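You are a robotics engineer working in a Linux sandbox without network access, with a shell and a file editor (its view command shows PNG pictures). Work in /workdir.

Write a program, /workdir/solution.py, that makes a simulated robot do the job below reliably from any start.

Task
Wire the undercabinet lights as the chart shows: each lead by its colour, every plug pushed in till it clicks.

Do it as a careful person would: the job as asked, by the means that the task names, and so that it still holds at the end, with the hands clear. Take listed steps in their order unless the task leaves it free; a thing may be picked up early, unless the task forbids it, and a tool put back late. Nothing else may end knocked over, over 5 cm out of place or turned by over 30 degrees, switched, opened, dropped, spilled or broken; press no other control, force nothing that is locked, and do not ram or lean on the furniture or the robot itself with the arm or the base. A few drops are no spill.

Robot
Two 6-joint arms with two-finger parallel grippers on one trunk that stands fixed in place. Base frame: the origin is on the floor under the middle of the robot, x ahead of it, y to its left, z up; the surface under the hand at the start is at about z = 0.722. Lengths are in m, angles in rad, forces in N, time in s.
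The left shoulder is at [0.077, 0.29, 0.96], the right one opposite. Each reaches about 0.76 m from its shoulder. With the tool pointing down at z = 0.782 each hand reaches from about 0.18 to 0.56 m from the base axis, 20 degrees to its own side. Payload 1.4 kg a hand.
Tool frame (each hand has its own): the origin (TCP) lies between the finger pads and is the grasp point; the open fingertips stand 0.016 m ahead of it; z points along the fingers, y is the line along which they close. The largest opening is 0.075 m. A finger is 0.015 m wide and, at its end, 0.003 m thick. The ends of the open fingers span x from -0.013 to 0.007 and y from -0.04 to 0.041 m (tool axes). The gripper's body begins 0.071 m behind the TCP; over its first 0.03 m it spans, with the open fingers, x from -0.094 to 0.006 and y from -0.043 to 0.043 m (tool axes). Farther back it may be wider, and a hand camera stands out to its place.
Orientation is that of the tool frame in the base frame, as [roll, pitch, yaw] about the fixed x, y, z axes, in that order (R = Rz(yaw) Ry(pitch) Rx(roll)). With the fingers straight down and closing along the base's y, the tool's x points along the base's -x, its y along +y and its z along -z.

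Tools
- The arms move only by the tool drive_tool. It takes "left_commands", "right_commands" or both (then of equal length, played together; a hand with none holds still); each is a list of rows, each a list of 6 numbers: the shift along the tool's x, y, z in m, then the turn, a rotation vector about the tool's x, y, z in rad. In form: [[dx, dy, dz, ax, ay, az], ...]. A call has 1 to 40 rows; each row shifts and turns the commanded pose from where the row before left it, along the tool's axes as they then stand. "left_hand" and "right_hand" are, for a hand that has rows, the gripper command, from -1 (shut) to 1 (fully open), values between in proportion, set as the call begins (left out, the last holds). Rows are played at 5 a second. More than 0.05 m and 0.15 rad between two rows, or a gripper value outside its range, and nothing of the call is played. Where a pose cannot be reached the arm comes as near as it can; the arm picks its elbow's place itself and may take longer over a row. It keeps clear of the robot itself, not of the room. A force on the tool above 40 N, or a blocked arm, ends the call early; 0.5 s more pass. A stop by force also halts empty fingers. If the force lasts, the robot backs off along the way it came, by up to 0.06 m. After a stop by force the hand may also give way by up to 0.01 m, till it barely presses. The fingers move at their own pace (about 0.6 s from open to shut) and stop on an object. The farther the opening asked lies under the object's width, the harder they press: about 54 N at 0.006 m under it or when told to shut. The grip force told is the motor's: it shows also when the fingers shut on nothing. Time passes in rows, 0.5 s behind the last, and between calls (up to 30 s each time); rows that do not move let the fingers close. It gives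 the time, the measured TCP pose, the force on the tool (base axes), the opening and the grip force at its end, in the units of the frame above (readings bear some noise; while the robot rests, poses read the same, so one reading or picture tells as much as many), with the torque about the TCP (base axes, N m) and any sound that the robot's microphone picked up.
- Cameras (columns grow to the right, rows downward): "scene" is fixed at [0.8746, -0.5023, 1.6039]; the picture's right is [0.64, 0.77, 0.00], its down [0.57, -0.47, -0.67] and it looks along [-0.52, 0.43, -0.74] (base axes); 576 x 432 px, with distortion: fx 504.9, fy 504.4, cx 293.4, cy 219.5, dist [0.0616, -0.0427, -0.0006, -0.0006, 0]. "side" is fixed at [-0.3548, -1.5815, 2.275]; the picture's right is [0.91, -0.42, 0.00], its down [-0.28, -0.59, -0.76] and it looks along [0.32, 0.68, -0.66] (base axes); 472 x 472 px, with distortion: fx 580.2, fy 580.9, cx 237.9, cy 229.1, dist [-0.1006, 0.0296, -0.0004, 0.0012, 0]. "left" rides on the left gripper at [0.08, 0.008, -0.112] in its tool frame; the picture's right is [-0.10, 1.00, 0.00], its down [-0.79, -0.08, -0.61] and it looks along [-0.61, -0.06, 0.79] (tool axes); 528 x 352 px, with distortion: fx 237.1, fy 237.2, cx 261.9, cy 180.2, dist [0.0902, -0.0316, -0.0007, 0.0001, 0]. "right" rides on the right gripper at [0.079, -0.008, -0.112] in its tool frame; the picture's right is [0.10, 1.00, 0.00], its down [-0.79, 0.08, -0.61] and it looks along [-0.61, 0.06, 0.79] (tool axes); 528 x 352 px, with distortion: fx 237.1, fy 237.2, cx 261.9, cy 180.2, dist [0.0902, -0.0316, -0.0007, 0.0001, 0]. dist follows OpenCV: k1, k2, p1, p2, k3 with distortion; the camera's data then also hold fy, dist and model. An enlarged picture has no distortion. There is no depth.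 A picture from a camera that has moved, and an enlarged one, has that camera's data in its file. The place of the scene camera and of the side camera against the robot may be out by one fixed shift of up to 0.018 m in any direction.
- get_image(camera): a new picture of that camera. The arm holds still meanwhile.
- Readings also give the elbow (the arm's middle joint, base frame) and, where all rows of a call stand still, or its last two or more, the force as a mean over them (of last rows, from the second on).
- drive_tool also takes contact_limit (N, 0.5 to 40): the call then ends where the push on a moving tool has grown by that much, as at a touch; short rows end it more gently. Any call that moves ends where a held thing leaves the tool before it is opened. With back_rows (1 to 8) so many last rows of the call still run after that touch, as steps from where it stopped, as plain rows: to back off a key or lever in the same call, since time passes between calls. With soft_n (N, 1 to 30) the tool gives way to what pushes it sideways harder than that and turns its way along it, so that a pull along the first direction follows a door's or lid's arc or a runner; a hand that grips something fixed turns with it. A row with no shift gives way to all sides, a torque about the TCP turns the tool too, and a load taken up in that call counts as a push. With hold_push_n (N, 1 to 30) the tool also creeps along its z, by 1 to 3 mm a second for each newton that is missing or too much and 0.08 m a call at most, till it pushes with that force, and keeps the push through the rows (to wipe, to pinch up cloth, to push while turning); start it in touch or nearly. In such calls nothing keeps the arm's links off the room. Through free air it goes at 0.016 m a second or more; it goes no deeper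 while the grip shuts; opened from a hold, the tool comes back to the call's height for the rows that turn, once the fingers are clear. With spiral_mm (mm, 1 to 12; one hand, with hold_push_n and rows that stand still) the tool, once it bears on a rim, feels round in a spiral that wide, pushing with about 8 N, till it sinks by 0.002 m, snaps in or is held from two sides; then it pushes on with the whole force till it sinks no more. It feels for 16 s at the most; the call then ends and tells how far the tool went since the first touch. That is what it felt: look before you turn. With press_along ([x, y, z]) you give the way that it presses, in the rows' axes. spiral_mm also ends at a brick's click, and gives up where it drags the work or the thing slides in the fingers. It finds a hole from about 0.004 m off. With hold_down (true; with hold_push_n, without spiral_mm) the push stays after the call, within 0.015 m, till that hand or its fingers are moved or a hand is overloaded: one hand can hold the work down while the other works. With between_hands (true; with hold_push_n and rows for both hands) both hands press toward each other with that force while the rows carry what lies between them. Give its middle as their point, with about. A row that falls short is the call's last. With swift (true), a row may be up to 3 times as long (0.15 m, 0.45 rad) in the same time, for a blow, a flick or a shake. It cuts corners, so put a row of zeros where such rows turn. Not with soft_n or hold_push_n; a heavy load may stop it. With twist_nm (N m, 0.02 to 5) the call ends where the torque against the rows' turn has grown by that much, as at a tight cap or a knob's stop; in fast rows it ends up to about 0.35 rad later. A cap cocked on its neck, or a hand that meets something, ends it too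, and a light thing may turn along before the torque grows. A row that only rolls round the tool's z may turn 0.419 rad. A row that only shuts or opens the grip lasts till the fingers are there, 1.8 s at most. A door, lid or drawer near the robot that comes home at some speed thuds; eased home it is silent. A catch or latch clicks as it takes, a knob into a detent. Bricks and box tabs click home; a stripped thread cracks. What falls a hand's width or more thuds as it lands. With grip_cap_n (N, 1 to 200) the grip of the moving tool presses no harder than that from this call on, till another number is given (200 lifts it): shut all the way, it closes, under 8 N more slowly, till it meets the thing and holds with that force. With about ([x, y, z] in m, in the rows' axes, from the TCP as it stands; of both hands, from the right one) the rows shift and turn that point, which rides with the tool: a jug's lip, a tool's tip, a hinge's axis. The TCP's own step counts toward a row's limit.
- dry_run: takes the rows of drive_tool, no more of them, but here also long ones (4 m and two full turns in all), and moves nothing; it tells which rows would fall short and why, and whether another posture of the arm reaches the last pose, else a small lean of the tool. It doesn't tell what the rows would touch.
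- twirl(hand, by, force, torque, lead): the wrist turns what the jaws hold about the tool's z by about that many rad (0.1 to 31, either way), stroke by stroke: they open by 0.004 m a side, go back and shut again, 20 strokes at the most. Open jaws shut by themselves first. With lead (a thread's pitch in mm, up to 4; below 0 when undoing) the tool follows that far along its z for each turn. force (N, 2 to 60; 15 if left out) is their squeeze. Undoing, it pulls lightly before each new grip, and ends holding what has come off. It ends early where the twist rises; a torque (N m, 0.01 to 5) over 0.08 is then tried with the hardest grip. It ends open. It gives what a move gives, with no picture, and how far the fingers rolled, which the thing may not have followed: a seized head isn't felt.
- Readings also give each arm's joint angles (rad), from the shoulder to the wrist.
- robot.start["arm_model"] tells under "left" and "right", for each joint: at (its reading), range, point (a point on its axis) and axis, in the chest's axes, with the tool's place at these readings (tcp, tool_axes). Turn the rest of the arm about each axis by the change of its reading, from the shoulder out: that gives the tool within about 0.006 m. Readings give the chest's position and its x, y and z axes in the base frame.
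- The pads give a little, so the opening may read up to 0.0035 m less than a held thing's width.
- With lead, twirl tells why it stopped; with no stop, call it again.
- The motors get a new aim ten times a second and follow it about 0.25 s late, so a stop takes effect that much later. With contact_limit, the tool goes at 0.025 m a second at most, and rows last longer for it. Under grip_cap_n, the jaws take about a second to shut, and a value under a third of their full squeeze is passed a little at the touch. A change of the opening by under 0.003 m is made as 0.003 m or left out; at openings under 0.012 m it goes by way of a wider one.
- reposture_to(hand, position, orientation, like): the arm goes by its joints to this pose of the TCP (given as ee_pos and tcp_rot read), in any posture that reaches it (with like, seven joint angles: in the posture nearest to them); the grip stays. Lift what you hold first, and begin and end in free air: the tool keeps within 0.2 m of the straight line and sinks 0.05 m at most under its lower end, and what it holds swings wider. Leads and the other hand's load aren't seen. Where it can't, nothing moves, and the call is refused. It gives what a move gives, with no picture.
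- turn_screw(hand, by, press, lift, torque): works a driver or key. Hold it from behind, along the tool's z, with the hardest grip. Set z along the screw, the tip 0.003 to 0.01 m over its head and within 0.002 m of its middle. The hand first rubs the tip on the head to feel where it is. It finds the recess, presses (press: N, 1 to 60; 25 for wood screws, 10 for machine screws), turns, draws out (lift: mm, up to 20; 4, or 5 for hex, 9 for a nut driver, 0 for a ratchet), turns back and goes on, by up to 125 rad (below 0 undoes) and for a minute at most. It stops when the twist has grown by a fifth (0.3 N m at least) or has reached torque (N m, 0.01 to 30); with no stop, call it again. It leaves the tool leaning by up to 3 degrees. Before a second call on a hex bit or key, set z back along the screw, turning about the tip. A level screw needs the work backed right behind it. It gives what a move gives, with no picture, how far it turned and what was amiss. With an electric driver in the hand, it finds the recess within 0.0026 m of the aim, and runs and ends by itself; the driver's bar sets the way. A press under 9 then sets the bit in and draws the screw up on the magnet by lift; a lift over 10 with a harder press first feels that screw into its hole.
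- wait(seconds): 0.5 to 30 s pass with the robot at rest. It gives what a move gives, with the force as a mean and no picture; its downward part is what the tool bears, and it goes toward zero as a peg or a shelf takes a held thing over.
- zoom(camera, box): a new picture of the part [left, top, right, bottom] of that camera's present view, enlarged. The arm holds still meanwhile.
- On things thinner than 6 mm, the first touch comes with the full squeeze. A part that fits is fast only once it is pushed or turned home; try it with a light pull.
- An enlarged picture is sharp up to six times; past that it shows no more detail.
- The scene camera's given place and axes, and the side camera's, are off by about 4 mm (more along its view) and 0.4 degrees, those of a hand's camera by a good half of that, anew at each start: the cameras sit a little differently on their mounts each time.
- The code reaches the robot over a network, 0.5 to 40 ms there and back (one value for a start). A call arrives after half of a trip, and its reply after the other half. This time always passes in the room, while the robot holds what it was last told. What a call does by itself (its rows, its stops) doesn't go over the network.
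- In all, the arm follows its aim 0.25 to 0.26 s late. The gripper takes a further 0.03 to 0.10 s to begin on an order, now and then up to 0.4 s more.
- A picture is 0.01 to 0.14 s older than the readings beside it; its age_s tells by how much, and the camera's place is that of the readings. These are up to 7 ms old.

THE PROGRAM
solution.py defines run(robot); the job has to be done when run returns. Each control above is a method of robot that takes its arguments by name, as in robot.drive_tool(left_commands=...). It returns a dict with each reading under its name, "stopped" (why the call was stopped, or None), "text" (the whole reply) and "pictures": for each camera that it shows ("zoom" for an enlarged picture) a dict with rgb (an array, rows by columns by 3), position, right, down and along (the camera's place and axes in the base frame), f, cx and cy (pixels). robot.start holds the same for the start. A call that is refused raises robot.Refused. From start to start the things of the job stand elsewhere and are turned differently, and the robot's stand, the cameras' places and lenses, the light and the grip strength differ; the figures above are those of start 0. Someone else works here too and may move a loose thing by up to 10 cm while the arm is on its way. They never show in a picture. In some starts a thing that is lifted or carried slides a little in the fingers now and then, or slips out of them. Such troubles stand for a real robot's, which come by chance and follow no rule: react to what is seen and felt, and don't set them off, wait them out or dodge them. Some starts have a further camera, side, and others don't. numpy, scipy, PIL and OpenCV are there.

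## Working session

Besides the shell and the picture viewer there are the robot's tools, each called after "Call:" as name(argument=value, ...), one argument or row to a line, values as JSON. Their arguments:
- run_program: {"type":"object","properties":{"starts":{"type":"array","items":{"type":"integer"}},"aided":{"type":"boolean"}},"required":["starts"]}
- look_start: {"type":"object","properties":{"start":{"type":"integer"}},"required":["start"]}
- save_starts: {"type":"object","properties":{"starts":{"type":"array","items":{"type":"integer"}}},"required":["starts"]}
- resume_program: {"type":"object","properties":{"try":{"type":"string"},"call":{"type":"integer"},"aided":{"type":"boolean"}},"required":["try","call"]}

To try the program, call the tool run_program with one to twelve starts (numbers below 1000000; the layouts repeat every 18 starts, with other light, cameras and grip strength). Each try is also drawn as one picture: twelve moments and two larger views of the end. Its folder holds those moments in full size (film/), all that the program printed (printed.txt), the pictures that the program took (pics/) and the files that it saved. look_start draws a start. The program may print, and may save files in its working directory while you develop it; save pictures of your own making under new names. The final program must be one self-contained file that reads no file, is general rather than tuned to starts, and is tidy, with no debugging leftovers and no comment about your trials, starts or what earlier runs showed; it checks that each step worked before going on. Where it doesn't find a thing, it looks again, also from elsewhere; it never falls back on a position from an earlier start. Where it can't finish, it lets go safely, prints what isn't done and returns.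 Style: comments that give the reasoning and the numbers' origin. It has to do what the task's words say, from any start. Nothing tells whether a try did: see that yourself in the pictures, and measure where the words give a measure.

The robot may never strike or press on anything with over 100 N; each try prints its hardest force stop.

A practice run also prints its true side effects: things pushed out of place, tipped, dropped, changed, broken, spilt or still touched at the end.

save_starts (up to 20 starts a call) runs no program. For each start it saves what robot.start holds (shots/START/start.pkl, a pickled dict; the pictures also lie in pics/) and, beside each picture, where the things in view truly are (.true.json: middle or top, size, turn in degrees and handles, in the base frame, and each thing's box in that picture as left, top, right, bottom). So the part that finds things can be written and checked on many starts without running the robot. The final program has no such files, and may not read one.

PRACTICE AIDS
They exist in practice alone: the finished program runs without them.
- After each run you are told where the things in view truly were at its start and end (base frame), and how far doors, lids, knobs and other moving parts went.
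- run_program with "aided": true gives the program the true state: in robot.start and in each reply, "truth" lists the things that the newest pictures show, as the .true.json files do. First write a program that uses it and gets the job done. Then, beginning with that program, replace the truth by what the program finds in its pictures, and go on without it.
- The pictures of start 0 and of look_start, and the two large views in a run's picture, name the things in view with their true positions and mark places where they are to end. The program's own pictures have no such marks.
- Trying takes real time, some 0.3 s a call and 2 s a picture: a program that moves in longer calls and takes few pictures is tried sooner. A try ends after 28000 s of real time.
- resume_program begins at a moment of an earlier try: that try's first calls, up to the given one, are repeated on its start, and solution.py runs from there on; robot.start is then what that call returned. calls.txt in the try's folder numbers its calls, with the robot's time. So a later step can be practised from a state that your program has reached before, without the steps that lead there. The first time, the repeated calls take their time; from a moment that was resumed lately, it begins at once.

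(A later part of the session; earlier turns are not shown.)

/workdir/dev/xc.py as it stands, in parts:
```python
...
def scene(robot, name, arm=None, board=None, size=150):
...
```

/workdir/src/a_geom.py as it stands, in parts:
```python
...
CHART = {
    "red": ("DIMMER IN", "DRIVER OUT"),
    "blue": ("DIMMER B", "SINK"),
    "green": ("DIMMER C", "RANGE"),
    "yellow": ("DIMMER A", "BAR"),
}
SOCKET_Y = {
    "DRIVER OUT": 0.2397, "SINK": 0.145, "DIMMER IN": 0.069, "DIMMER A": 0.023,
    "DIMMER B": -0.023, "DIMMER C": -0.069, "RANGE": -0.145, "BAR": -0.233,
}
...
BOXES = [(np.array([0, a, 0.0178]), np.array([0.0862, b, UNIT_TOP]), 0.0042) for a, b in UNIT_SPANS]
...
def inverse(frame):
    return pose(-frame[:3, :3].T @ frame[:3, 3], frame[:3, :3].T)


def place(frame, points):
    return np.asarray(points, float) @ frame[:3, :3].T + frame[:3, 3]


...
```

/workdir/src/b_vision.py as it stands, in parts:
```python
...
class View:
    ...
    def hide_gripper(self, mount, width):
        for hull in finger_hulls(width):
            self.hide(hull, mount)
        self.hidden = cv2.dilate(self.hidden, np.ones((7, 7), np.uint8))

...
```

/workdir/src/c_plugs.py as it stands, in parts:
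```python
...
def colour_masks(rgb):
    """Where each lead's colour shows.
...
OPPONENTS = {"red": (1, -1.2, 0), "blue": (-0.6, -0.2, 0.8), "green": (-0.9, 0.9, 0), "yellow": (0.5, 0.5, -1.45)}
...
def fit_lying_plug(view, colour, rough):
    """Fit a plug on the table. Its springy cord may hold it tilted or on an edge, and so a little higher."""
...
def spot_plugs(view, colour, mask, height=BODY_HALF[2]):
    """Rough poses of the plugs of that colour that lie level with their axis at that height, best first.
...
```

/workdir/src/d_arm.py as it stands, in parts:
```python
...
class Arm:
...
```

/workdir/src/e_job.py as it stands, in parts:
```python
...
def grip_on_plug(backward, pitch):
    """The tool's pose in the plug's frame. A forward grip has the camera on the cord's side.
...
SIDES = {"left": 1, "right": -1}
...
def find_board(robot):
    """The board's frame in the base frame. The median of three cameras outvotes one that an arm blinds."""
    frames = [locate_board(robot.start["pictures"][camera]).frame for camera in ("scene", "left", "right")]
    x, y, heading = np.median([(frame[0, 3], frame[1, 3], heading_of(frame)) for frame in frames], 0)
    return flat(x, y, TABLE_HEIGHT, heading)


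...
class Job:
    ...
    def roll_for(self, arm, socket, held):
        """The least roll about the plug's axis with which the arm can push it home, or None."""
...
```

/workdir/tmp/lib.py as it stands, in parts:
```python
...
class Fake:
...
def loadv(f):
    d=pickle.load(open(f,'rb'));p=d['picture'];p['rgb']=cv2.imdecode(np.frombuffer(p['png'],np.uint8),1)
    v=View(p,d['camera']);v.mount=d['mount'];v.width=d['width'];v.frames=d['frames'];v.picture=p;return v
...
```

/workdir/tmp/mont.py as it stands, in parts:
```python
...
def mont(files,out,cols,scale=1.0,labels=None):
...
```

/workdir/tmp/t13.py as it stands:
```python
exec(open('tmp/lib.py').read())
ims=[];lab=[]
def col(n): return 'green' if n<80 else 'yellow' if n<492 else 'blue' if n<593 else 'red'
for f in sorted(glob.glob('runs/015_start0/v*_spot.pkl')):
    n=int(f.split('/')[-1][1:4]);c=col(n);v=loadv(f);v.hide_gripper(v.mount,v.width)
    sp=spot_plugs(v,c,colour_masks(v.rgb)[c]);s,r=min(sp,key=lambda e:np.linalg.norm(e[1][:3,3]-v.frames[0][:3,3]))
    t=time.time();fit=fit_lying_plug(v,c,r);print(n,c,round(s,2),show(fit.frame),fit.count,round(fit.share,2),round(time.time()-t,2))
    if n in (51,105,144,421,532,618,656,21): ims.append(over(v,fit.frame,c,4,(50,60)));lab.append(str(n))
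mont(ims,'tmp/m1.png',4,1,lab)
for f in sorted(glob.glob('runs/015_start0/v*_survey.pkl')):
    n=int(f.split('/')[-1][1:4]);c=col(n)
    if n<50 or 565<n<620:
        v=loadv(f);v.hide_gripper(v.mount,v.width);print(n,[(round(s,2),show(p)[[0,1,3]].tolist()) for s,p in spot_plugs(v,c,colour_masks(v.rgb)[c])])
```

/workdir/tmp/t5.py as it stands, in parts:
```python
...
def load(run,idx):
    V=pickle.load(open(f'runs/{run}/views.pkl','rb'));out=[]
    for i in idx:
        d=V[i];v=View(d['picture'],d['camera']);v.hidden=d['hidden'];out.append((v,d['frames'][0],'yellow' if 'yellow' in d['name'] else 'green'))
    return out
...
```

```bash
cd /workdir; grep -v "^\[[0-9]*\] \(learn\|push\)" runs/015_start0/log.txt | cut -c1-220 | head -150
```

```text
[0] board [424.4  -1.5 722.    2.    0.    0. ]
[5] mount [-3.5  2.1  3.4  0.   0.   0. ]
[19] SURVEY green [-170.  -260.  -157.5] [-156.  -300.  -157.5] [1.08, 1.07, 0.98, 0.96] truth [-175. -250.    7.  -68.   90.] [-161. -290.    7.  -68.   90.]
[21] spot green [-156.  -300.  -157.5] [-154.4 -299.2    6.6 -158.     0.1    0.6] 122 0.86 truth [-175. -250.    7.  -68.   90.] [-161. -290.    7.  -68.   90.]
[24] closed 0.0129 [ 0.6 -0.7  0.1 -0.2 -0.1 -0.2] [-2.2  1.4  3. ]
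[24] landing [-110.   -40.     6.9  108.7    0.     0. ]
[27] hang [ -79.1 -179.8  436.4  -71.2   -0.6   42.2] [ -17. -158.   34.   35.   52.] [ -69. -170.  432. -161.   84.]
[38] SURVEY green [ -32. -156.   60.] [430. 194.   0.] [436.  24. 165.] [0.86, 0.89, 1.08, 1.01, 0.95, 0.92] truth [ -33. -151.    7.  150.   90.] [-103.  -33.   10. -169.   90.]
[38] TROUBLE no grip reaches a green plug
[49] SURVEY green [-106.   -40.    97.5] [ -32. -156.   60.] [0.83, 0.94, 1.07, 0.94, 0.93, 0.86, 1.14, 1.07] truth [ -33. -151.    7.  150.   90.] [-103.  -33.   10. -169.   90.]
[51] spot green [-106.   -40.    97.5] [-107.7  -33.4    7.1   96.9   -1.8   -2. ] 36 0.24 truth [ -33. -151.    7.  150.   90.] [-103.  -33.   10. -169.   90.]
[51] TROUBLE the green plug doesn't lie as it was seen
[60] SURVEY green [ -32. -156.   60.] [436.  22. 165.] [432.  194.   -7.5] [0.83, 0.9, 1.08, 0.99, 0.95, 0.84] truth [ -33. -151.    7.  150.   90.] [-103.  -33.   10. -169.   90.]
[60] TROUBLE no grip reaches a green plug
[69] SURVEY green [ -32. -156.   60.] [432. 196.   0.] [0.82, 0.88, 1.04, 0.95, 0.93, 0.85] truth [ -33. -151.    7.  150.   90.] [-103.  -33.   10. -169.   90.]
[69] TROUBLE no grip reaches a green plug
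[78] SURVEY green [ -32. -156.   60.] [430.  192.   -7.5] [436.  22. 165.] [0.87, 0.89, 1.08, 0.98, 0.96, 0.91] truth [ -33. -151.    7.  150.   90.] [-103.  -33.   10. -169.   90.]
[78] TROUBLE no grip reaches a green plug
[85] SURVEY yellow [-192. -408.  165.] [-206.  -446.   157.5] [1.12, 1.0, 1.19, 1.12, 0.81] truth [-202. -397.    7. -109.   90.] [-217. -436.    7. -109.   90.]
[87] spot yellow [-206.  -446.   157.5] [-206.7 -449.2    7.1  161.1    1.     0.8] 113 0.78 truth [-202. -397.    7. -109.   90.] [-217. -436.    7. -109.   90.]
[91] closed 0.0129 [ 0.1  0.3 -0.1  0.1 -0.   0.4] [ 3.3 -1.4 -0.1]
[91] landing [-110.  -280.     6.9   67.1    0.     0. ]
[94] hang [ -77.5 -415.9  436.3 -111.2    1.5   42.3] [ -35. -472.   23.   -5.   14.] [ -76. -415.  432.  159.   76.]
[103] SURVEY yellow [-110. -284.  105.] [ -42.  -486.   -37.5] [1.08, 1.06, 1.15] truth [ -55. -480.    7. -126.   90.] [-115. -276.    8.   17.   90.]
[105] spot yellow [-110. -284.  105.] [-110.7 -280.2    7.6  105.8   -0.8   -4.5] 100 0.67 truth [ -55. -480.    7. -126.   90.] [-115. -276.    8.   17.   90.]
[109] closed 0.0132 [-0.3 -0.1  0.5  0.1  0.1 -0.4] [-2.3  0.7  0.9]
[115] inhand [ 0.5  0.7 -0.4 -0.1 -1.3 -0.4] 62 0.72
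[115] hole DIMMER A 0 [-0.    0.17  0.01] 0.6875
[115] gate [-44.9   0.9  -0.1  -0.5  -1.1   0.6] [-6.6 -4.3  2.9] 
[119] gate2 [-28.1   0.3  -0.6   0.1   0.1   0.2] [-6.5 -4.3  1. ] 
[120] touch [-22.2   0.5  -0.3   0.1   0.1  -0.1] [-5.8 -4.7  2.4] 
[125] depth [-19.6   0.4   0.6   0.    0.2   0.4]
[134] SEATED DIMMER A 18 [-14.1   0.2   0.3  -0.1  -0.    0.6]
[138] check DIMMER A [ 0.2  0.1  0.4 -1.2 -0.6 -0. ] 0.61
[142] SURVEY yellow [ -72.  -292.   -52.5] [1.1, 1.13] truth [ -76. -287.    7.   35.   90.] [-7. 28. 36. 42. 90.]
[144] spot yellow [ -72.  -292.   -52.5] [ -70.9 -294.5    6.3  -54.9   -0.7    0.6] 118 0.79 truth [ -76. -287.    7.   35.   90.] [-7. 28. 36. 42. 90.]
[149] closed 0.0129 [ 0.  -0.5  0.4 -0.1 -0.1 -0.3] [-1.1  0.1  5.3]
[155] inhand [ 1.2  0.3 -1.3 -0.   0.2  0.7] 60 0.7
[155] hole BAR 0 [-0.    0.27  0.13] 0.8125
[155] gate [-43.3   1.    1.3   0.3  -0.2  -0.7] [-4.4 -0.3  1.8] 
[159] gate2 [-30.    0.7   0.    0.1   0.2   0.3] [-4.7 -1.7  2.1] 
[160] touch [-25.4   0.6  -0.9   0.    0.8   0.2] [-6.5 -1.3  1.7] 
[165] depth [-26.    1.5  -2.4   0.3   0.    0.1]
[174] inhand [-1.   0.1  1.2 -0.1 -0.5 -0.7] 63 0.73
[174] hole BAR 0 [-0.    0.26  0.1 ] 0.75
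[174] gate [-39.8   1.2  -0.6  -0.2  -0.7   0.3] [-5.  -0.7  0.7] 
[178] gate2 [-29.9  -0.5  -0.2  -0.1   0.1   0.1] [-3.7  0.   2.5] 
[179] touch [-23.2   0.1  -0.7  -0.1   0.4   0.1] [-6.5 -0.5  3.3] 
[184] depth [-23.3   0.2  -0.8   0.1   0.2   0.1]
[193] inhand [ 0.7 -0.2 -0.9  0.2  0.3  0.4] 61 0.71
[193] hole BAR 0 [-0.    0.18  0.2 ] 0.75
[193] gate [-41.6   0.2   0.2   0.1   0.1  -0.9] [-3.   0.2  0.1] 
[197] gate2 [-29.9  -0.9  -0.   -0.2   0.1  -0.1] [-3.3  0.1  1.7] 
[198] touch [-24.2   0.4  -0.4   0.1   0.7   0.2] [-6.7  0.5  5.2] 
[203] depth [-24.2   0.6  -0.3   0.3   0.3   0.3]
[212] inhand [-0.3  0.   0.4  0.4 -0.2 -0.2] 60 0.7
[212] hole BAR 0 [-0.    0.23  0.14] 0.75
[212] gate [-40.6   0.    0.3  -0.4  -0.6  -0.4] [-5.1 -0.   1.3] 
[216] gate2 [-30.1  -0.1  -0.3   0.2   0.3   0.2] [-4.6 -0.   2. ] 
[217] touch [-23.9   0.3  -0.7   0.2   0.3   0.2] [-5.7  0.1  2.6] 
[222] depth [-23.5   0.6  -0.2  -0.    0.2   0.1]
[226] TROUBLE the yellow plug doesn't go into BAR
[233] SURVEY yellow [ -60.  -234.   -52.5] [1.15, 1.19] truth [ -62. -227.    7.   39.   90.] [-7. 28. 36. 90. 90.]
[235] spot yellow [ -60.  -234.   -52.5] [ -58.9 -235.3    7.1  -51.3   -0.5   -1.1] 117 0.78 truth [ -62. -227.    7.   39.   90.] [-7. 28. 36. 90. 90.]
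[240] closed 0.0129 [-0.  -0.3  0.4 -0.2  0.1  0.1] [-2.  -1.   4.2]
[246] inhand [ 1.8  0.3 -2.2 -0.3  0.1  0. ] 65 0.76
[246] hole BAR 0 [-0.    0.22  0.11] 0.71875
[246] gate [-43.6   1.1   1.8   0.1   0.    0.4] [-3.2 -0.4  1.3] 
[250] gate2 [-29.8  -0.1   0.6  -0.1   0.    0.1] [-4.1 -0.2  2.6] 
[251] touch [-24.4  -0.4  -0.3  -0.    0.4   0. ] [-6.3 -1.1  5.2] 
[256] depth [-24.7   0.2  -0.1  -0.2   0.7   0.1]
[265] inhand [-0.2 -0.  -0.2 -0.  -0.2  0. ] 63 0.73
[265] hole BAR 0 [-0.    0.31  0.04] 0.65625
[265] gate [-40.6  -0.2   1.5  -0.1  -0.3  -0.7] [-4.2 -1.1  1.9] 
[269] gate2 [-29.2  -1.1   0.6  -0.2   0.1   0. ] [-3.1 -0.4  2.4] 
[270] touch [-25.6  -0.4  -1.8  -0.1   0.9   0.1] [-5.3 -0.4  2.3] 
[275] depth [-25.7   0.2  -1.5  -0.    0.3   0.2]
[284] inhand [-0.4  0.1  0.8 -0.  -0.1 -0. ] 63 0.73
[284] hole BAR 0 [-0.    0.38  0.19] 0.78125
[284] gate [-40.3  -0.2  -0.3  -0.1  -0.1  -0.6] [-4.2  0.4  1.8] 
[288] gate2 [-27.5   0.3   0.2   0.   -0.3   0.1] [-4.4  0.4  2. ] 
[289] touch [-23.9   0.4  -0.3   0.1   0.6   0.1] [-5.1 -0.6  2.1] 
[294] depth [-23.8   0.4  -0.4   0.1   0.2   0.1]
[303] inhand [ 0.3 -0.  -0.6 -0.1  0.  -0.1] 70 0.81
[303] hole BAR 0 [-0.    0.17  0.16] 0.625
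[303] gate [-41.5   0.1   0.3  -0.    0.2  -0.4] [-5.  -0.1  1.5] 
[307] gate2 [-29.9  -0.4   0.1  -0.2  -0.1  -0.1] [-4.7 -0.4  0.9] 
[308] touch [-24.6  -0.7  -0.4   0.2   0.9   0. ] [-6.2 -1.   4.5] 
[313] depth [-24.8  -0.3  -0.5  -0.1   0.4   0.1]
[317] TROUBLE the yellow plug doesn't go into BAR
[324] SURVEY yellow [ -60.  -234.   -52.5] [1.15, 1.18] truth [ -61. -228.    7.   40.   90.] [-7. 28. 36. 90. 90.]
[326] spot yellow [ -60.  -234.   -52.5] [ -57.9 -234.2    7.   -50.8   -0.2   -0.7] 114 0.76 truth [ -61. -228.    7.   40.   90.] [-7. 28. 36. 90. 90.]
[335] closed 0.0132 [ 1.9  0.2 -0.1  0.1 -0.5  0.1] [-3.6 -1.4  1.7]
[341] inhand [ 1.3  0.5 -1.9 -1.   0.7 -0.2] 62 0.72
[341] hole BAR 0 [-0.    0.25  0.12] 0.78125
[341] gate [-41.5   1.7   2.4   0.9   0.2   0.7] [-4.6  0.2  1.7] 
[345] gate2 [-27.2   1.2   0.3  -0.2  -0.2   0.1] [-3.9 -0.7  1. ] 
[346] touch [-24.8  -1.3   0.7  -0.2   0.3  -0.4] [-5.9  0.9  3.4] 
[351] depth [-24.5  -0.   -0.3   0.1  -0.2  -0.2]
[360] inhand [-0.2 -0.2 -0.   0.  -0.1  0.1] 65 0.76
[360] hole BAR 0 [-0.    0.24  0.05] 0.71875
[360] gate [-39.3   1.5   0.1   0.2  -0.5  -0.4] [-4.5  0.2  0.8] 
[364] gate2 [-28.9  -1.2  -0.8  -0.4   0.1  -0.1] [-3.8 -0.3  2. ] 
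[365] touch [-24.9  -0.2  -0.5  -0.2   0.9  -0.1] [-6.9 -0.7  6.6] 
[370] depth [-24.6  -0.3  -0.1   0.3   0.5   0.2]
[379] inhand [ 0.3  0.1 -0.1 -0.1 -0.  -0. ] 63 0.73
[379] hole BAR 0 [-0.    0.26  0.16] 0.8125
[379] gate [-40.7   0.5   0.    0.1  -0.1  -0.4] [-5.1 -0.9  1.3] 
[383] gate2 [-29.2  -0.7   0.1  -0.3   0.    0.1] [-4.4 -0.2  1.8] 
[384] touch [-25.    0.4  -0.3   0.    0.9   0.1] [-2.6 -1.1  5.1] 
[389] depth [-25.1   0.   -0.6   0.    0.3   0.1]
[398] inhand [-0.1 -0.1  0.2  0.  -0.1 -0.1] 66 0.77
[398] hole BAR 0 [-0.    0.4   0.02] 0.71875
[398] gate [-41.4   0.7   0.9   0.1  -0.6  -0.2] [-4.4 -0.3  1.6] 
[402] gate2 [-27.8  -1.   -1.2  -0.3   0.3  -0.1] [-5.  -0.5  1.8] 
[403] touch [-24.8  -0.4  -0.4  -0.2   0.8   0.2] [-5.5 -0.6  6.3] 
[408] depth [-24.6  -0.4  -0.5  -0.2  -0.5   0.3]
[412] TROUBLE the yellow plug doesn't go into BAR
[419] SURVEY yellow [ -52. -226.  -45.] [1.15, 1.18] truth [ -53. -220.    7.   43.   89.] [-7. 28. 36. 91. 90.]
[421] spot yellow [ -52. -226.  -45.] [ -50.8 -226.1    6.9  -46.3   -0.     0.7] 96 0.64 truth [ -53. -220.    7.   43.   89.] [-7. 28. 36. 91. 90.]
[425] closed 0.0129 [ 1.1 -0.9  1.1 -0.2  0.1 -0. ] [-0.3  0.6  3. ]
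[431] inhand [ 0.4  0.4 -1.6  0.8  1.1 -0.2] 60 0.7
[431] hole BAR 0 [-0.    0.22  0.11] 0.8125
[431] gate [-42.3   0.6   1.4  -0.5   0.9  -0.3] [-4.4 -0.6  1.4] 
[435] gate2 [-29.4   0.3  -0.1   0.1   0.1  -0. ] [-4.4 -0.3  1.9] 
[436] touch [-24.    0.   -0.3   0.1   0.5  -0. ] [-9.8 -0.9  9. ] 
[441] depth [-24.2   0.8  -0.1  -0.3   0.1   0.2]
[450] inhand [-0.  -0.2  0.  -0.  -0.3  0.1] 61 0.71
[450] hole BAR 0 [-0.    0.23  0.12] 0.65625
[450] gate [-42.2   0.6  -0.7   0.2  -0.3  -0.4] [-4.3 -0.2  2.4] 
[454] gate2 [-28.3  -1.    0.2  -0.3   0.    0.1] [-3.9 -0.9  1.4] 
[455] touch [-24.7  -0.4  -0.5  -0.4   0.7   0.1] [-7.2  0.4  6.6] 
[460] depth [-24.7  -0.4  -0.4   0.1   0.2   0.1]
[469] inhand [-1.   0.2  1.4 -0.5 -0.5 -0.1] 56 0.65
[469] hole BAR 0 [-0.    0.22  0.13] 0.59375
[469] gate [-40.5  -0.2  -0.    0.2  -0.6  -0.1] [-4.   0.   0.8] 
[473] gate2 [-29.   -0.8  -0.2  -0.2   0.2   0.2] [-2.5 -0.8  0.2] 
[474] touch [-23.5   0.4  -0.2  -0.3  -0.    0.2] [-4.7 -0.5  2.1] 
[479] depth [-19.2   0.4   0.6   0.2   0.4   0. ]
[486] SEATED BAR 14 [-14.9   0.2   0.7  -0.2   0.5   0.4]
[490] check BAR [ 0.2  0.5  0.5 -0.9 -0.3 -0.3] 0.67
[495] mount [ 1.  -1.3 -5.1  0.   0.   0. ]
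[509] SURVEY blue [-180.   336.  -157.5] [-194.   376.  -157.5] [1.04, 1.01, 1.06, 1.04] truth [-177.  389.    7.  -70.   90.] [-164.  349.    7.  -70.   90.]
[511] spot blue [-194.   376.  -157.5] [-191.8  376.7    8.  -160.2    1.4   -0.1] 146 0.96 truth [-177.  389.    7.  -70.   90.] [-164.  349.    7.  -70.   90.]
[518] closed 0.0129 [ 0.2  0.3  0.7  0.   0.  -0.2] [2.9 1.2 3.3]
[518] landing [-110.    70.     6.9 -111.     0.     0. ]
[521] hang [-79.6 209.  434.3  67.4   1.7 -42.1] [-60. 212. 429. -23.  69.] [-28. 253.  23. 148.  10.]
[530] SURVEY blue [-48. 260.  45.] [-102.    70.   -97.5] [1.0, 0.99, 1.03, 1.02] truth [ -96.   79.    9. -111.  100.] [-33. 267.   7. -42.  90.]
[532] spot blue [-102.    70.   -97.5] [-106.7   66.2    8.7 -111.4  -11.6   -0.7] 136 0.93 truth [ -96.   79.    9. -111.  100.] [-33. 267.   7. -42.  90.]
[540] closed 0.0132 [ 1.9 -1.7  0.1 -0.3 -0.2  0.2] [-1.4  2.2  5.3]
```

```bash
cd /workdir; cat > tmp/t15.py <<'EOF'
exec(open('tmp/lib.py').read())
def col(n): return 'green' if n<80 else 'yellow' if n<492 else 'blue' if n<593 else 'red'
data=[]
for f in sorted(glob.glob('runs/015_start0/v*_spot.pkl')):
    n=int(f.split('/')[-1][1:4]);c=col(n);v=loadv(f);v.hide_gripper(v.mount,v.width)
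    sp=spot_plugs(v,c,colour_masks(v.rgb)[c]);s,r=min(sp,key=lambda e:np.linalg.norm(e[1][:3,3]-v.frames[0][:3,3]))
    data.append((n,c,v,r))
print([(n,c[0]) for n,c,_,_ in data])
for lev,off,gain in ((0.2,0,1),(0.3,0,1.2),(0.5,0,1.6),(1,0,3),(0.3,0.05,1.2),(0.3,0.1,1.2),(0.5,0.05,2),(0.5,-0.1,2),(1,-0.3,3)):
    def plug_channels(view,colour):
        tint = np.maximum(view.rgb @ np.float32(OPPONENTS[colour]) / (view.rgb.max(2) + 15)-off,0)
        return [gain*np.tanh(tint / lev), -np.sqrt(view.rgb.max(2) + 8) / 3]
    print(lev,off,' '.join('%.2f'%fit_lying_plug(v,c,r).share for n,c,v,r in data))
EOF
python3 tmp/t15.py; python3 tmp/t13.py
```

```text
[(21, 'g'), (51, 'g'), (87, 'y'), (105, 'y'), (144, 'y'), (235, 'y'), (326, 'y'), (421, 'y'), (511, 'b'), (532, 'b'), (601, 'r'), (618, 'r'), (656, 'r'), (746, 'r'), (843, 'r')]
0.2 0 0.96 0.96 0.69 0.70 0.64 0.69 0.66 0.67 0.93 0.95 0.71 0.82 0.72 0.67 0.70
0.3 0 0.93 0.91 0.76 0.73 0.74 0.67 0.59 0.73 0.96 0.94 0.87 0.75 0.69 0.67 0.73
0.5 0 0.87 0.91 0.75 0.71 0.72 0.69 0.63 0.62 0.92 0.92 0.92 0.76 0.69 0.72 0.81
1 0 0.75 0.87 0.71 0.73 0.70 0.77 0.73 0.67 0.94 0.92 0.95 0.78 0.77 0.79 0.88
0.3 0.05 0.92 0.86 0.74 0.84 0.87 0.77 0.74 0.67 0.96 0.93 0.85 0.89 0.77 0.83 0.87
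0.3 0.1 0.75 0.85 0.75 0.86 0.81 0.76 0.72 0.77 0.97 0.86 0.94 0.87 0.77 0.88 0.87
0.5 0.05 0.73 0.85 0.77 0.77 0.74 0.75 0.69 0.72 0.95 0.91 0.94 0.87 0.70 0.79 0.83
0.5 -0.1 0.94 0.94 0.70 0.72 0.67 0.71 0.66 0.62 0.91 0.99 0.87 0.77 0.68 0.73 0.85
1 -0.3 0.92 0.90 0.69 0.68 0.76 0.75 0.73 0.64 0.86 0.95 0.96 0.73 0.78 0.78 0.83
21 green 1.35 [-154.3 -299.2    6.4 -158.     0.1    1. ] 136 0.96 0.02
51 green 1.3 [-108.5  -37.3    9.7  101.6   -0.1   35.2] 136 0.96 0.03
87 yellow 1.32 [-207.1 -449.2    9.4  161.1   -3.3    3.4] 98 0.69 0.12
105 yellow 1.4 [-110.8 -281.6    8.9  107.5   -0.7   10. ] 103 0.7 0.12
144 yellow 1.42 [ -71.9 -293.6    7.4  -55.3   -0.8   -2.4] 95 0.64 0.12
235 yellow 1.41 [ -59.3 -234.8    7.6  -51.5   -0.6   -4. ] 104 0.69 0.12
326 yellow 1.42 [ -58.4 -233.8    7.7  -51.    -0.8   -3.6] 99 0.66 0.12
421 yellow 1.39 [ -51.7 -225.4    7.7  -46.7    0.3   -3.9] 99 0.67 0.12
511 blue 1.4 [-191.8  376.7    8.1 -160.2    1.1   -0.6] 142 0.93 0.02
532 blue 1.37 [-106.6   66.5    8.9 -111.4  -11.5   -1.1] 140 0.95 0.02
601 red 1.35 [-19.4 483.2   7.4 143.4  -1.8  -0.7] 99 0.71 0.12
618 red 1.12 [-109.2   98.2   10.2  -69.9   14.6    2.7] 116 0.82 0.12
656 red 1.42 [-45.  223.1   8.6   9.   -1.6   2.1] 108 0.72 0.12
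746 red 1.34 [-51.  247.2   7.2  18.5  -1.7   2. ] 100 0.67 0.12
843 red 1.44 [-52.8 247.7   7.6  19.5  -1.1  -1.3] 105 0.7 0.12
17 [(1.05, [-156.0, -300.0, -157.5]), (0.99, [-170.0, -260.0, -157.5])]
19 [(1.0, [-154.0, -298.0, -157.5]), (0.95, [-170.0, -260.0, -157.5])]
34 [(0.82, [-106.0, -40.0, 97.5])]
36 [(0.94, [-30.0, -156.0, 52.5])]
38 [(1.14, [-32.0, -156.0, 60.0])]
43 []
45 [(0.89, [-32.0, -156.0, 60.0])]
47 [(1.13, [-32.0, -156.0, 60.0])]
49 [(1.2, [-106.0, -38.0, 97.5]), (1.09, [-32.0, -156.0, 60.0])]
569 [(1.29, [8.0, -40.0, -7.5]), (0.97, [-38.0, 244.0, 52.5])]
571 [(0.96, [-38.0, 244.0, -150.0]), (0.84, [12.0, -58.0, -60.0])]
576 [(1.26, [8.0, -40.0, -7.5]), (1.0, [-34.0, 246.0, -142.5])]
578 [(1.02, [-38.0, 242.0, 52.5])]
583 [(1.21, [8.0, -40.0, 0.0]), (1.0, [-36.0, 246.0, -142.5])]
585 [(1.02, [-38.0, 242.0, 52.5])]
590 [(1.25, [10.0, -40.0, 0.0]), (0.99, [-36.0, 246.0, -142.5])]
592 [(0.98, [-36.0, 244.0, -150.0])]
597 [(1.02, [-46.0, 448.0, 150.0]), (1.01, [-20.0, 484.0, 142.5])]
599 []
614 [(1.04, [-32.0, 232.0, -150.0]), (1.03, [-106.0, 100.0, -75.0])]
616 [(1.1, [-32.0, 230.0, -67.5])]
```

View /workdir/tmp/m1.png

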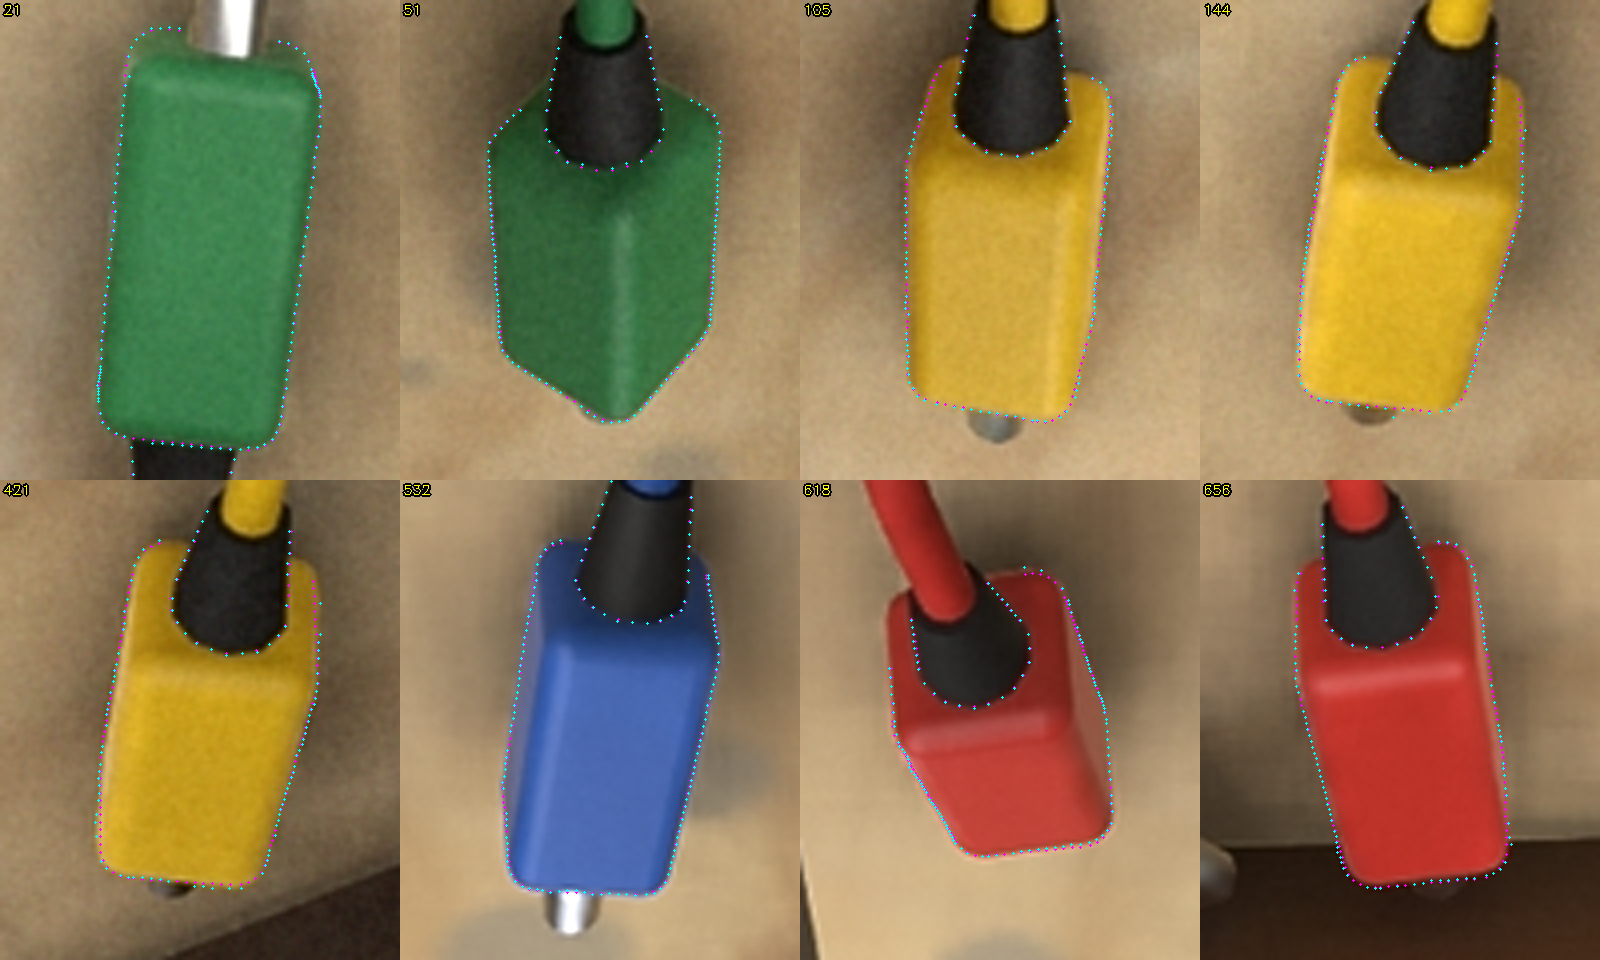

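```bash
cd /workdir; ls shots/0 shots/0/pics; python3 - <<'EOF'
import json,glob
d=json.load(open(glob.glob('shots/0/pics/*scene.true.json')[0]))
print(json.dumps(d)[:2500])
EOF
cat tmp/t9.py | head -40
```

```text
shots/0:
pics
start.pkl

shots/0/pics:
000_left.json
000_left.png
000_left.true.json
000_right.json
000_right.png
000_right.true.json
000_scene.json
000_scene.png
000_scene.true.json
000_side.json
000_side.png
000_side.true.json
{"time_s": 0.0, "things": [{"name": "red lead", "centre": [0.502, 0.394, 0.725], "corners": [[0.571, 0.326, 0.724], [0.587, 0.349, 0.724], [0.427, 0.475, 0.729], [0.403, 0.441, 0.729]], "top_z": 0.729, "box": [458, 167, 500, 232]}, {"name": "red plug", "centre": [0.41, 0.488, 0.729], "size": [0.014, 0.014, 0.048], "yaw": -126.0, "tilt": 90, "foot_top_z": [0.722, 0.736], "box": [468, 154, 477, 168]}, {"name": "red plug", "centre": [0.385, 0.454, 0.729], "size": [0.014, 0.014, 0.048], "yaw": -126.0, "tilt": 90, "foot_top_z": [0.722, 0.736], "box": [451, 155, 460, 169]}, {"name": "blue lead", "centre": [0.363, 0.403, 0.73], "corners": [[0.269, 0.349, 0.729], [0.449, 0.405, 0.729], [0.436, 0.45, 0.736], [0.254, 0.388, 0.729]], "top_z": 0.738, "box": [395, 146, 473, 185]}, {"name": "blue plug", "centre": [0.234, 0.381, 0.729], "size": [0.014, 0.014, 0.048], "yaw": -70.0, "tilt": 90, "foot_top_z": [0.722, 0.736], "box": [384, 140, 401, 149]}, {"name": "blue plug", "centre": [0.248, 0.341, 0.729], "size": [0.014, 0.014, 0.048], "yaw": -70.0, "tilt": 90, "foot_top_z": [0.722, 0.736], "box": [378, 148, 395, 158]}, {"name": "green lead", "centre": [0.39, -0.284, 0.725], "corners": [[0.481, -0.321, 0.724], [0.484, -0.293, 0.724], [0.278, -0.25, 0.729], [0.294, -0.289, 0.729]], "top_z": 0.729, "box": [188, 277, 244, 371]}, {"name": "green plug",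 "centre": [0.258, -0.258, 0.729], "size": [0.014, 0.014, 0.048], "yaw": -68.0, "tilt": 90, "foot_top_z": [0.722, 0.736], "box": [183, 268, 203, 280]}, {"name": "green plug", "centre": [0.274, -0.297, 0.729], "size": [0.014, 0.014, 0.048], "yaw": -68.0, "tilt": 90, "foot_top_z": [0.722, 0.736], "box": [170, 282, 190, 294]}, {"name": "yellow lead", "centre": [0.353, -0.467, 0.725], "corners": [[0.434, -0.511, 0.724], [0.444, -0.481, 0.724], [0.257, -0.412, 0.729], [0.244, -0.452, 0.729]], "top_z": 0.729, "box": [101, 315, 143, 420]}, {"name": "yellow plug", "centre": [0.237, -0.405, 0.729], "size": [0.014, 0.014, 0.048], "yaw": -109.0, "tilt": 90, "foot_top_z": [0.722, 0.736], "box": [118, 295, 128, 316]}, {"name": "yellow plug", "centre": [0.223, -0.445, 0.729], "size": [0.014, 0.014, 0.048], "yaw": -109.0, "tilt": 90, "foot_top_z": [0.722, 0.736], "box": [96, 302, 107, 322]}]}
exec(open('tmp/lib.py').read())
sys.path.insert(0,'tmp');from mont import mont
V=pickle.load(open('runs/011_start0/views.pkl','rb'))
held0=pickle.load(open('runs/009_start0/state.pkl','rb'))['held']
print(show(held0))
ims=[]
def over(v,f,c,k=4):
    tint = np.maximum(v.rgb @ np.float32(OPPONENTS[c]), 0) / (v.rgb.max(2) + 15) * 3
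    dark = -np.sqrt(v.rgb.max(2) + 8) / 3
    o=plug_outline(v,f);found,e,ac=find_edges(v,[tint,dark],o,f,2.5);px=v.pixels(place(f,o[:,:3]))
    c0=v.pixels(f[:3,3]).astype(int);x0,y0=max(0,c0[0]-60),max(0,c0[1]-85)
    im=cv2.resize(v.rgb[y0:y0+170,x0:x0+120,::-1].clip(0,255)*1.6,None,fx=k,fy=k,interpolation=cv2.INTER_CUBIC).clip(0,255).astype(np.uint8).copy()
    for p,q,fo in zip(px,e,found):
        cv2.circle(im,tuple(((p-[x0,y0]+.5)*k-.5).round().astype(int).tolist()),1,(255,0,255),-1)
        if fo: cv2.circle(im,tuple(((q-[x0,y0]+.5)*k-.5).round().astype(int).tolist()),1,(0,255,255),-1)
    return im
for i,d in enumerate(V):
    if d['name']!='held': continue
    v=View(d['picture'],d['mount'])
    fit=fit_plug(v,'green',held0,np.diag([0.0015,0.0015,0.0015,0.01,0.03,0.01])**2,0.003)
    print(i,v.focal[0].round(),mm(difference(fit.frame,held0)),fit.count,round(fit.share,2),mm(np.sqrt(np.diag(fit.covariance))),(place(fit.frame,[0.024,0,0])*1e3).round(1))
    ims.append(over(v,fit.frame,'green'))
mont(ims[:8:2],'tmp/m1.png',4)
```

```bash
cd /workdir; cat > tmp/t16.py <<'EOF'
exec(open('tmp/lib.py').read())
import json
exec(open('src/e_job.py').read())
ims=[];boards={}
for n in range(18):
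    r=Fake(n);B=find_board(r);boards[n]=B
    T={}
    for f in glob.glob(f'shots/{n}/pics/*.true.json'):
        for t in json.load(open(f))['things']: T[(t['name'],tuple(t['centre']))]=t
    S=700;im=np.full((int(0.62*S),int(1.4*S),3),230,np.uint8)
    def px(p): p=place(inverse(B),p);return (int((0.7-p[1])*S),int((0.3-p[0])*S))
    for lo,hi,_ in BOXES[::-1]: cv2.rectangle(im,px(place(B,lo)),px(place(B,hi)),(80,80,80),1)
    cv2.line(im,px(place(B,[-.24,.7,0])),px(place(B,[-.24,-.7,0])),(0,0,0),1)
    for t in T.values():
        c={'red':(0,0,255),'blue':(255,0,0),'green':(0,160,0),'yellow':(0,190,230)}.get(t['name'].split()[0])
        if c is None: continue
        if 'corners' in t: cv2.polylines(im,[np.array([px(p) for p in t['corners']])],True,c,1)
        else: cv2.circle(im,px(t['centre']),7,c,-1)
    ims.append(im)
pickle.dump(boards,open('tmp/boards18.pkl','wb'))
mont(ims,'tmp/m1.png',3,0.55,['%d x=%.3f y=%.3f'%(n,boards[n][0,3],boards[n][1,3]) for n in range(18)])
EOF
python3 tmp/t16.py
```

```text
(no output)
```

View /workdir/tmp/m1.png

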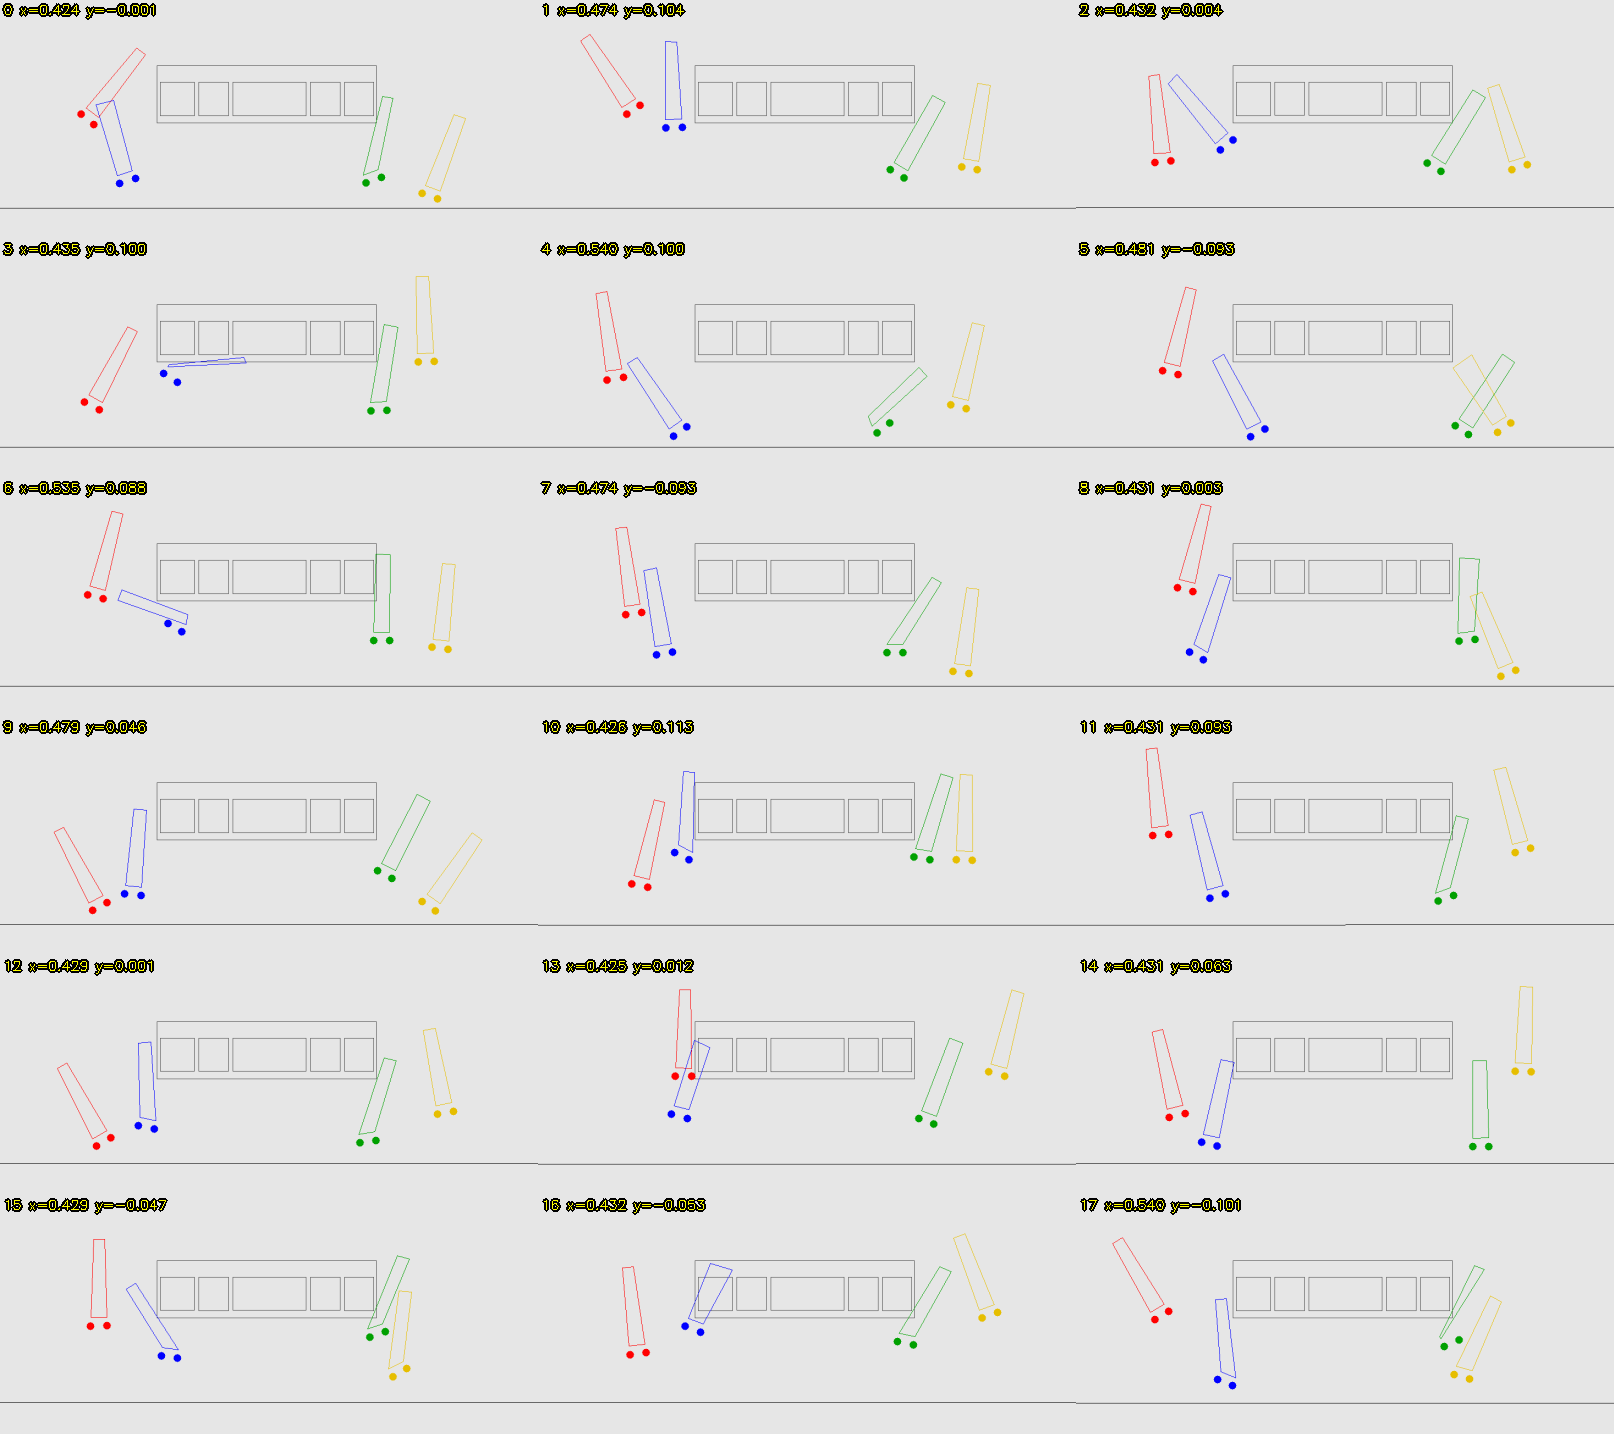

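```bash
cd /workdir; cat > tmp/t17.py <<'EOF'
exec(open('tmp/lib.py').read())
exec(open('src/e_job.py').read())
boards=pickle.load(open('tmp/boards18.pkl','rb'))
J=Job.__new__(Job)
for n in range(18):
    r=Fake(n);A={s:Arm(r,s,boards[n]) for s in SIDES}
    out=[]
    for c,socks in CHART.items():
        side='left' if SOCKET_Y[socks[1]]>0 else 'right'
        for s in socks:
            def f(arm): return '/'.join(str(J.roll_for(arm,s,inverse(grip_on_plug(False,p)))) for p in (0.27,0.45,0.55))
            t=f(A[side])
            if t!='0/0/0': out.append('%s %s (other %s)'%(s,t,f(A['right' if side=='left' else 'left'])))
    print(n,boards[n][:2,3].round(3),out)
print(A['left'].limits)
EOF
python3 tmp/t17.py
```

```text
0 [ 0.424 -0.001] []
1 [0.474 0.104] ['DIMMER A 0.3/0.15/0 (other 0/0/0)']
2 [0.432 0.004] []
3 [0.435 0.1  ] ['DIMMER A 0.15/0/0 (other 0/0/0)']
4 [0.54 0.1 ] ['DIMMER C 0.15/0/0 (other 0/0/0)', 'DIMMER A 0.45/0.3/0.15 (other 0/0/0)']
5 [ 0.481 -0.093] ['DIMMER B -0.15/0/0 (other 0/0/0)']
6 [0.535 0.088] ['DIMMER C 0.15/0/0 (other 0/0/0)', 'DIMMER A 0.45/0.3/0.15 (other 0/0/0)']
7 [ 0.474 -0.093] ['DIMMER B -0.15/0/0 (other 0/0/0)']
8 [0.431 0.003] []
9 [0.479 0.046] []
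10 [0.426 0.113] ['DIMMER A 0.15/0/0 (other 0/0/0)']
11 [0.431 0.093] []
12 [0.429 0.001] []
13 [0.425 0.012] []
14 [0.431 0.063] []
15 [ 0.429 -0.047] []
16 [ 0.432 -0.053] []
17 [ 0.54  -0.101] ['DIMMER IN -0.15/0/0 (other 0/0/0)', 'DIMMER B -0.45/-0.3/-0.15 (other 0/0/0)']
[[-2.5831  3.0194]
 [-1.5359  2.0595]
 [ 0.0349  3.0543]
 [-1.5359  1.5359]
 [ 0.0349  3.1067]
 [-2.0595  2.0595]]
```

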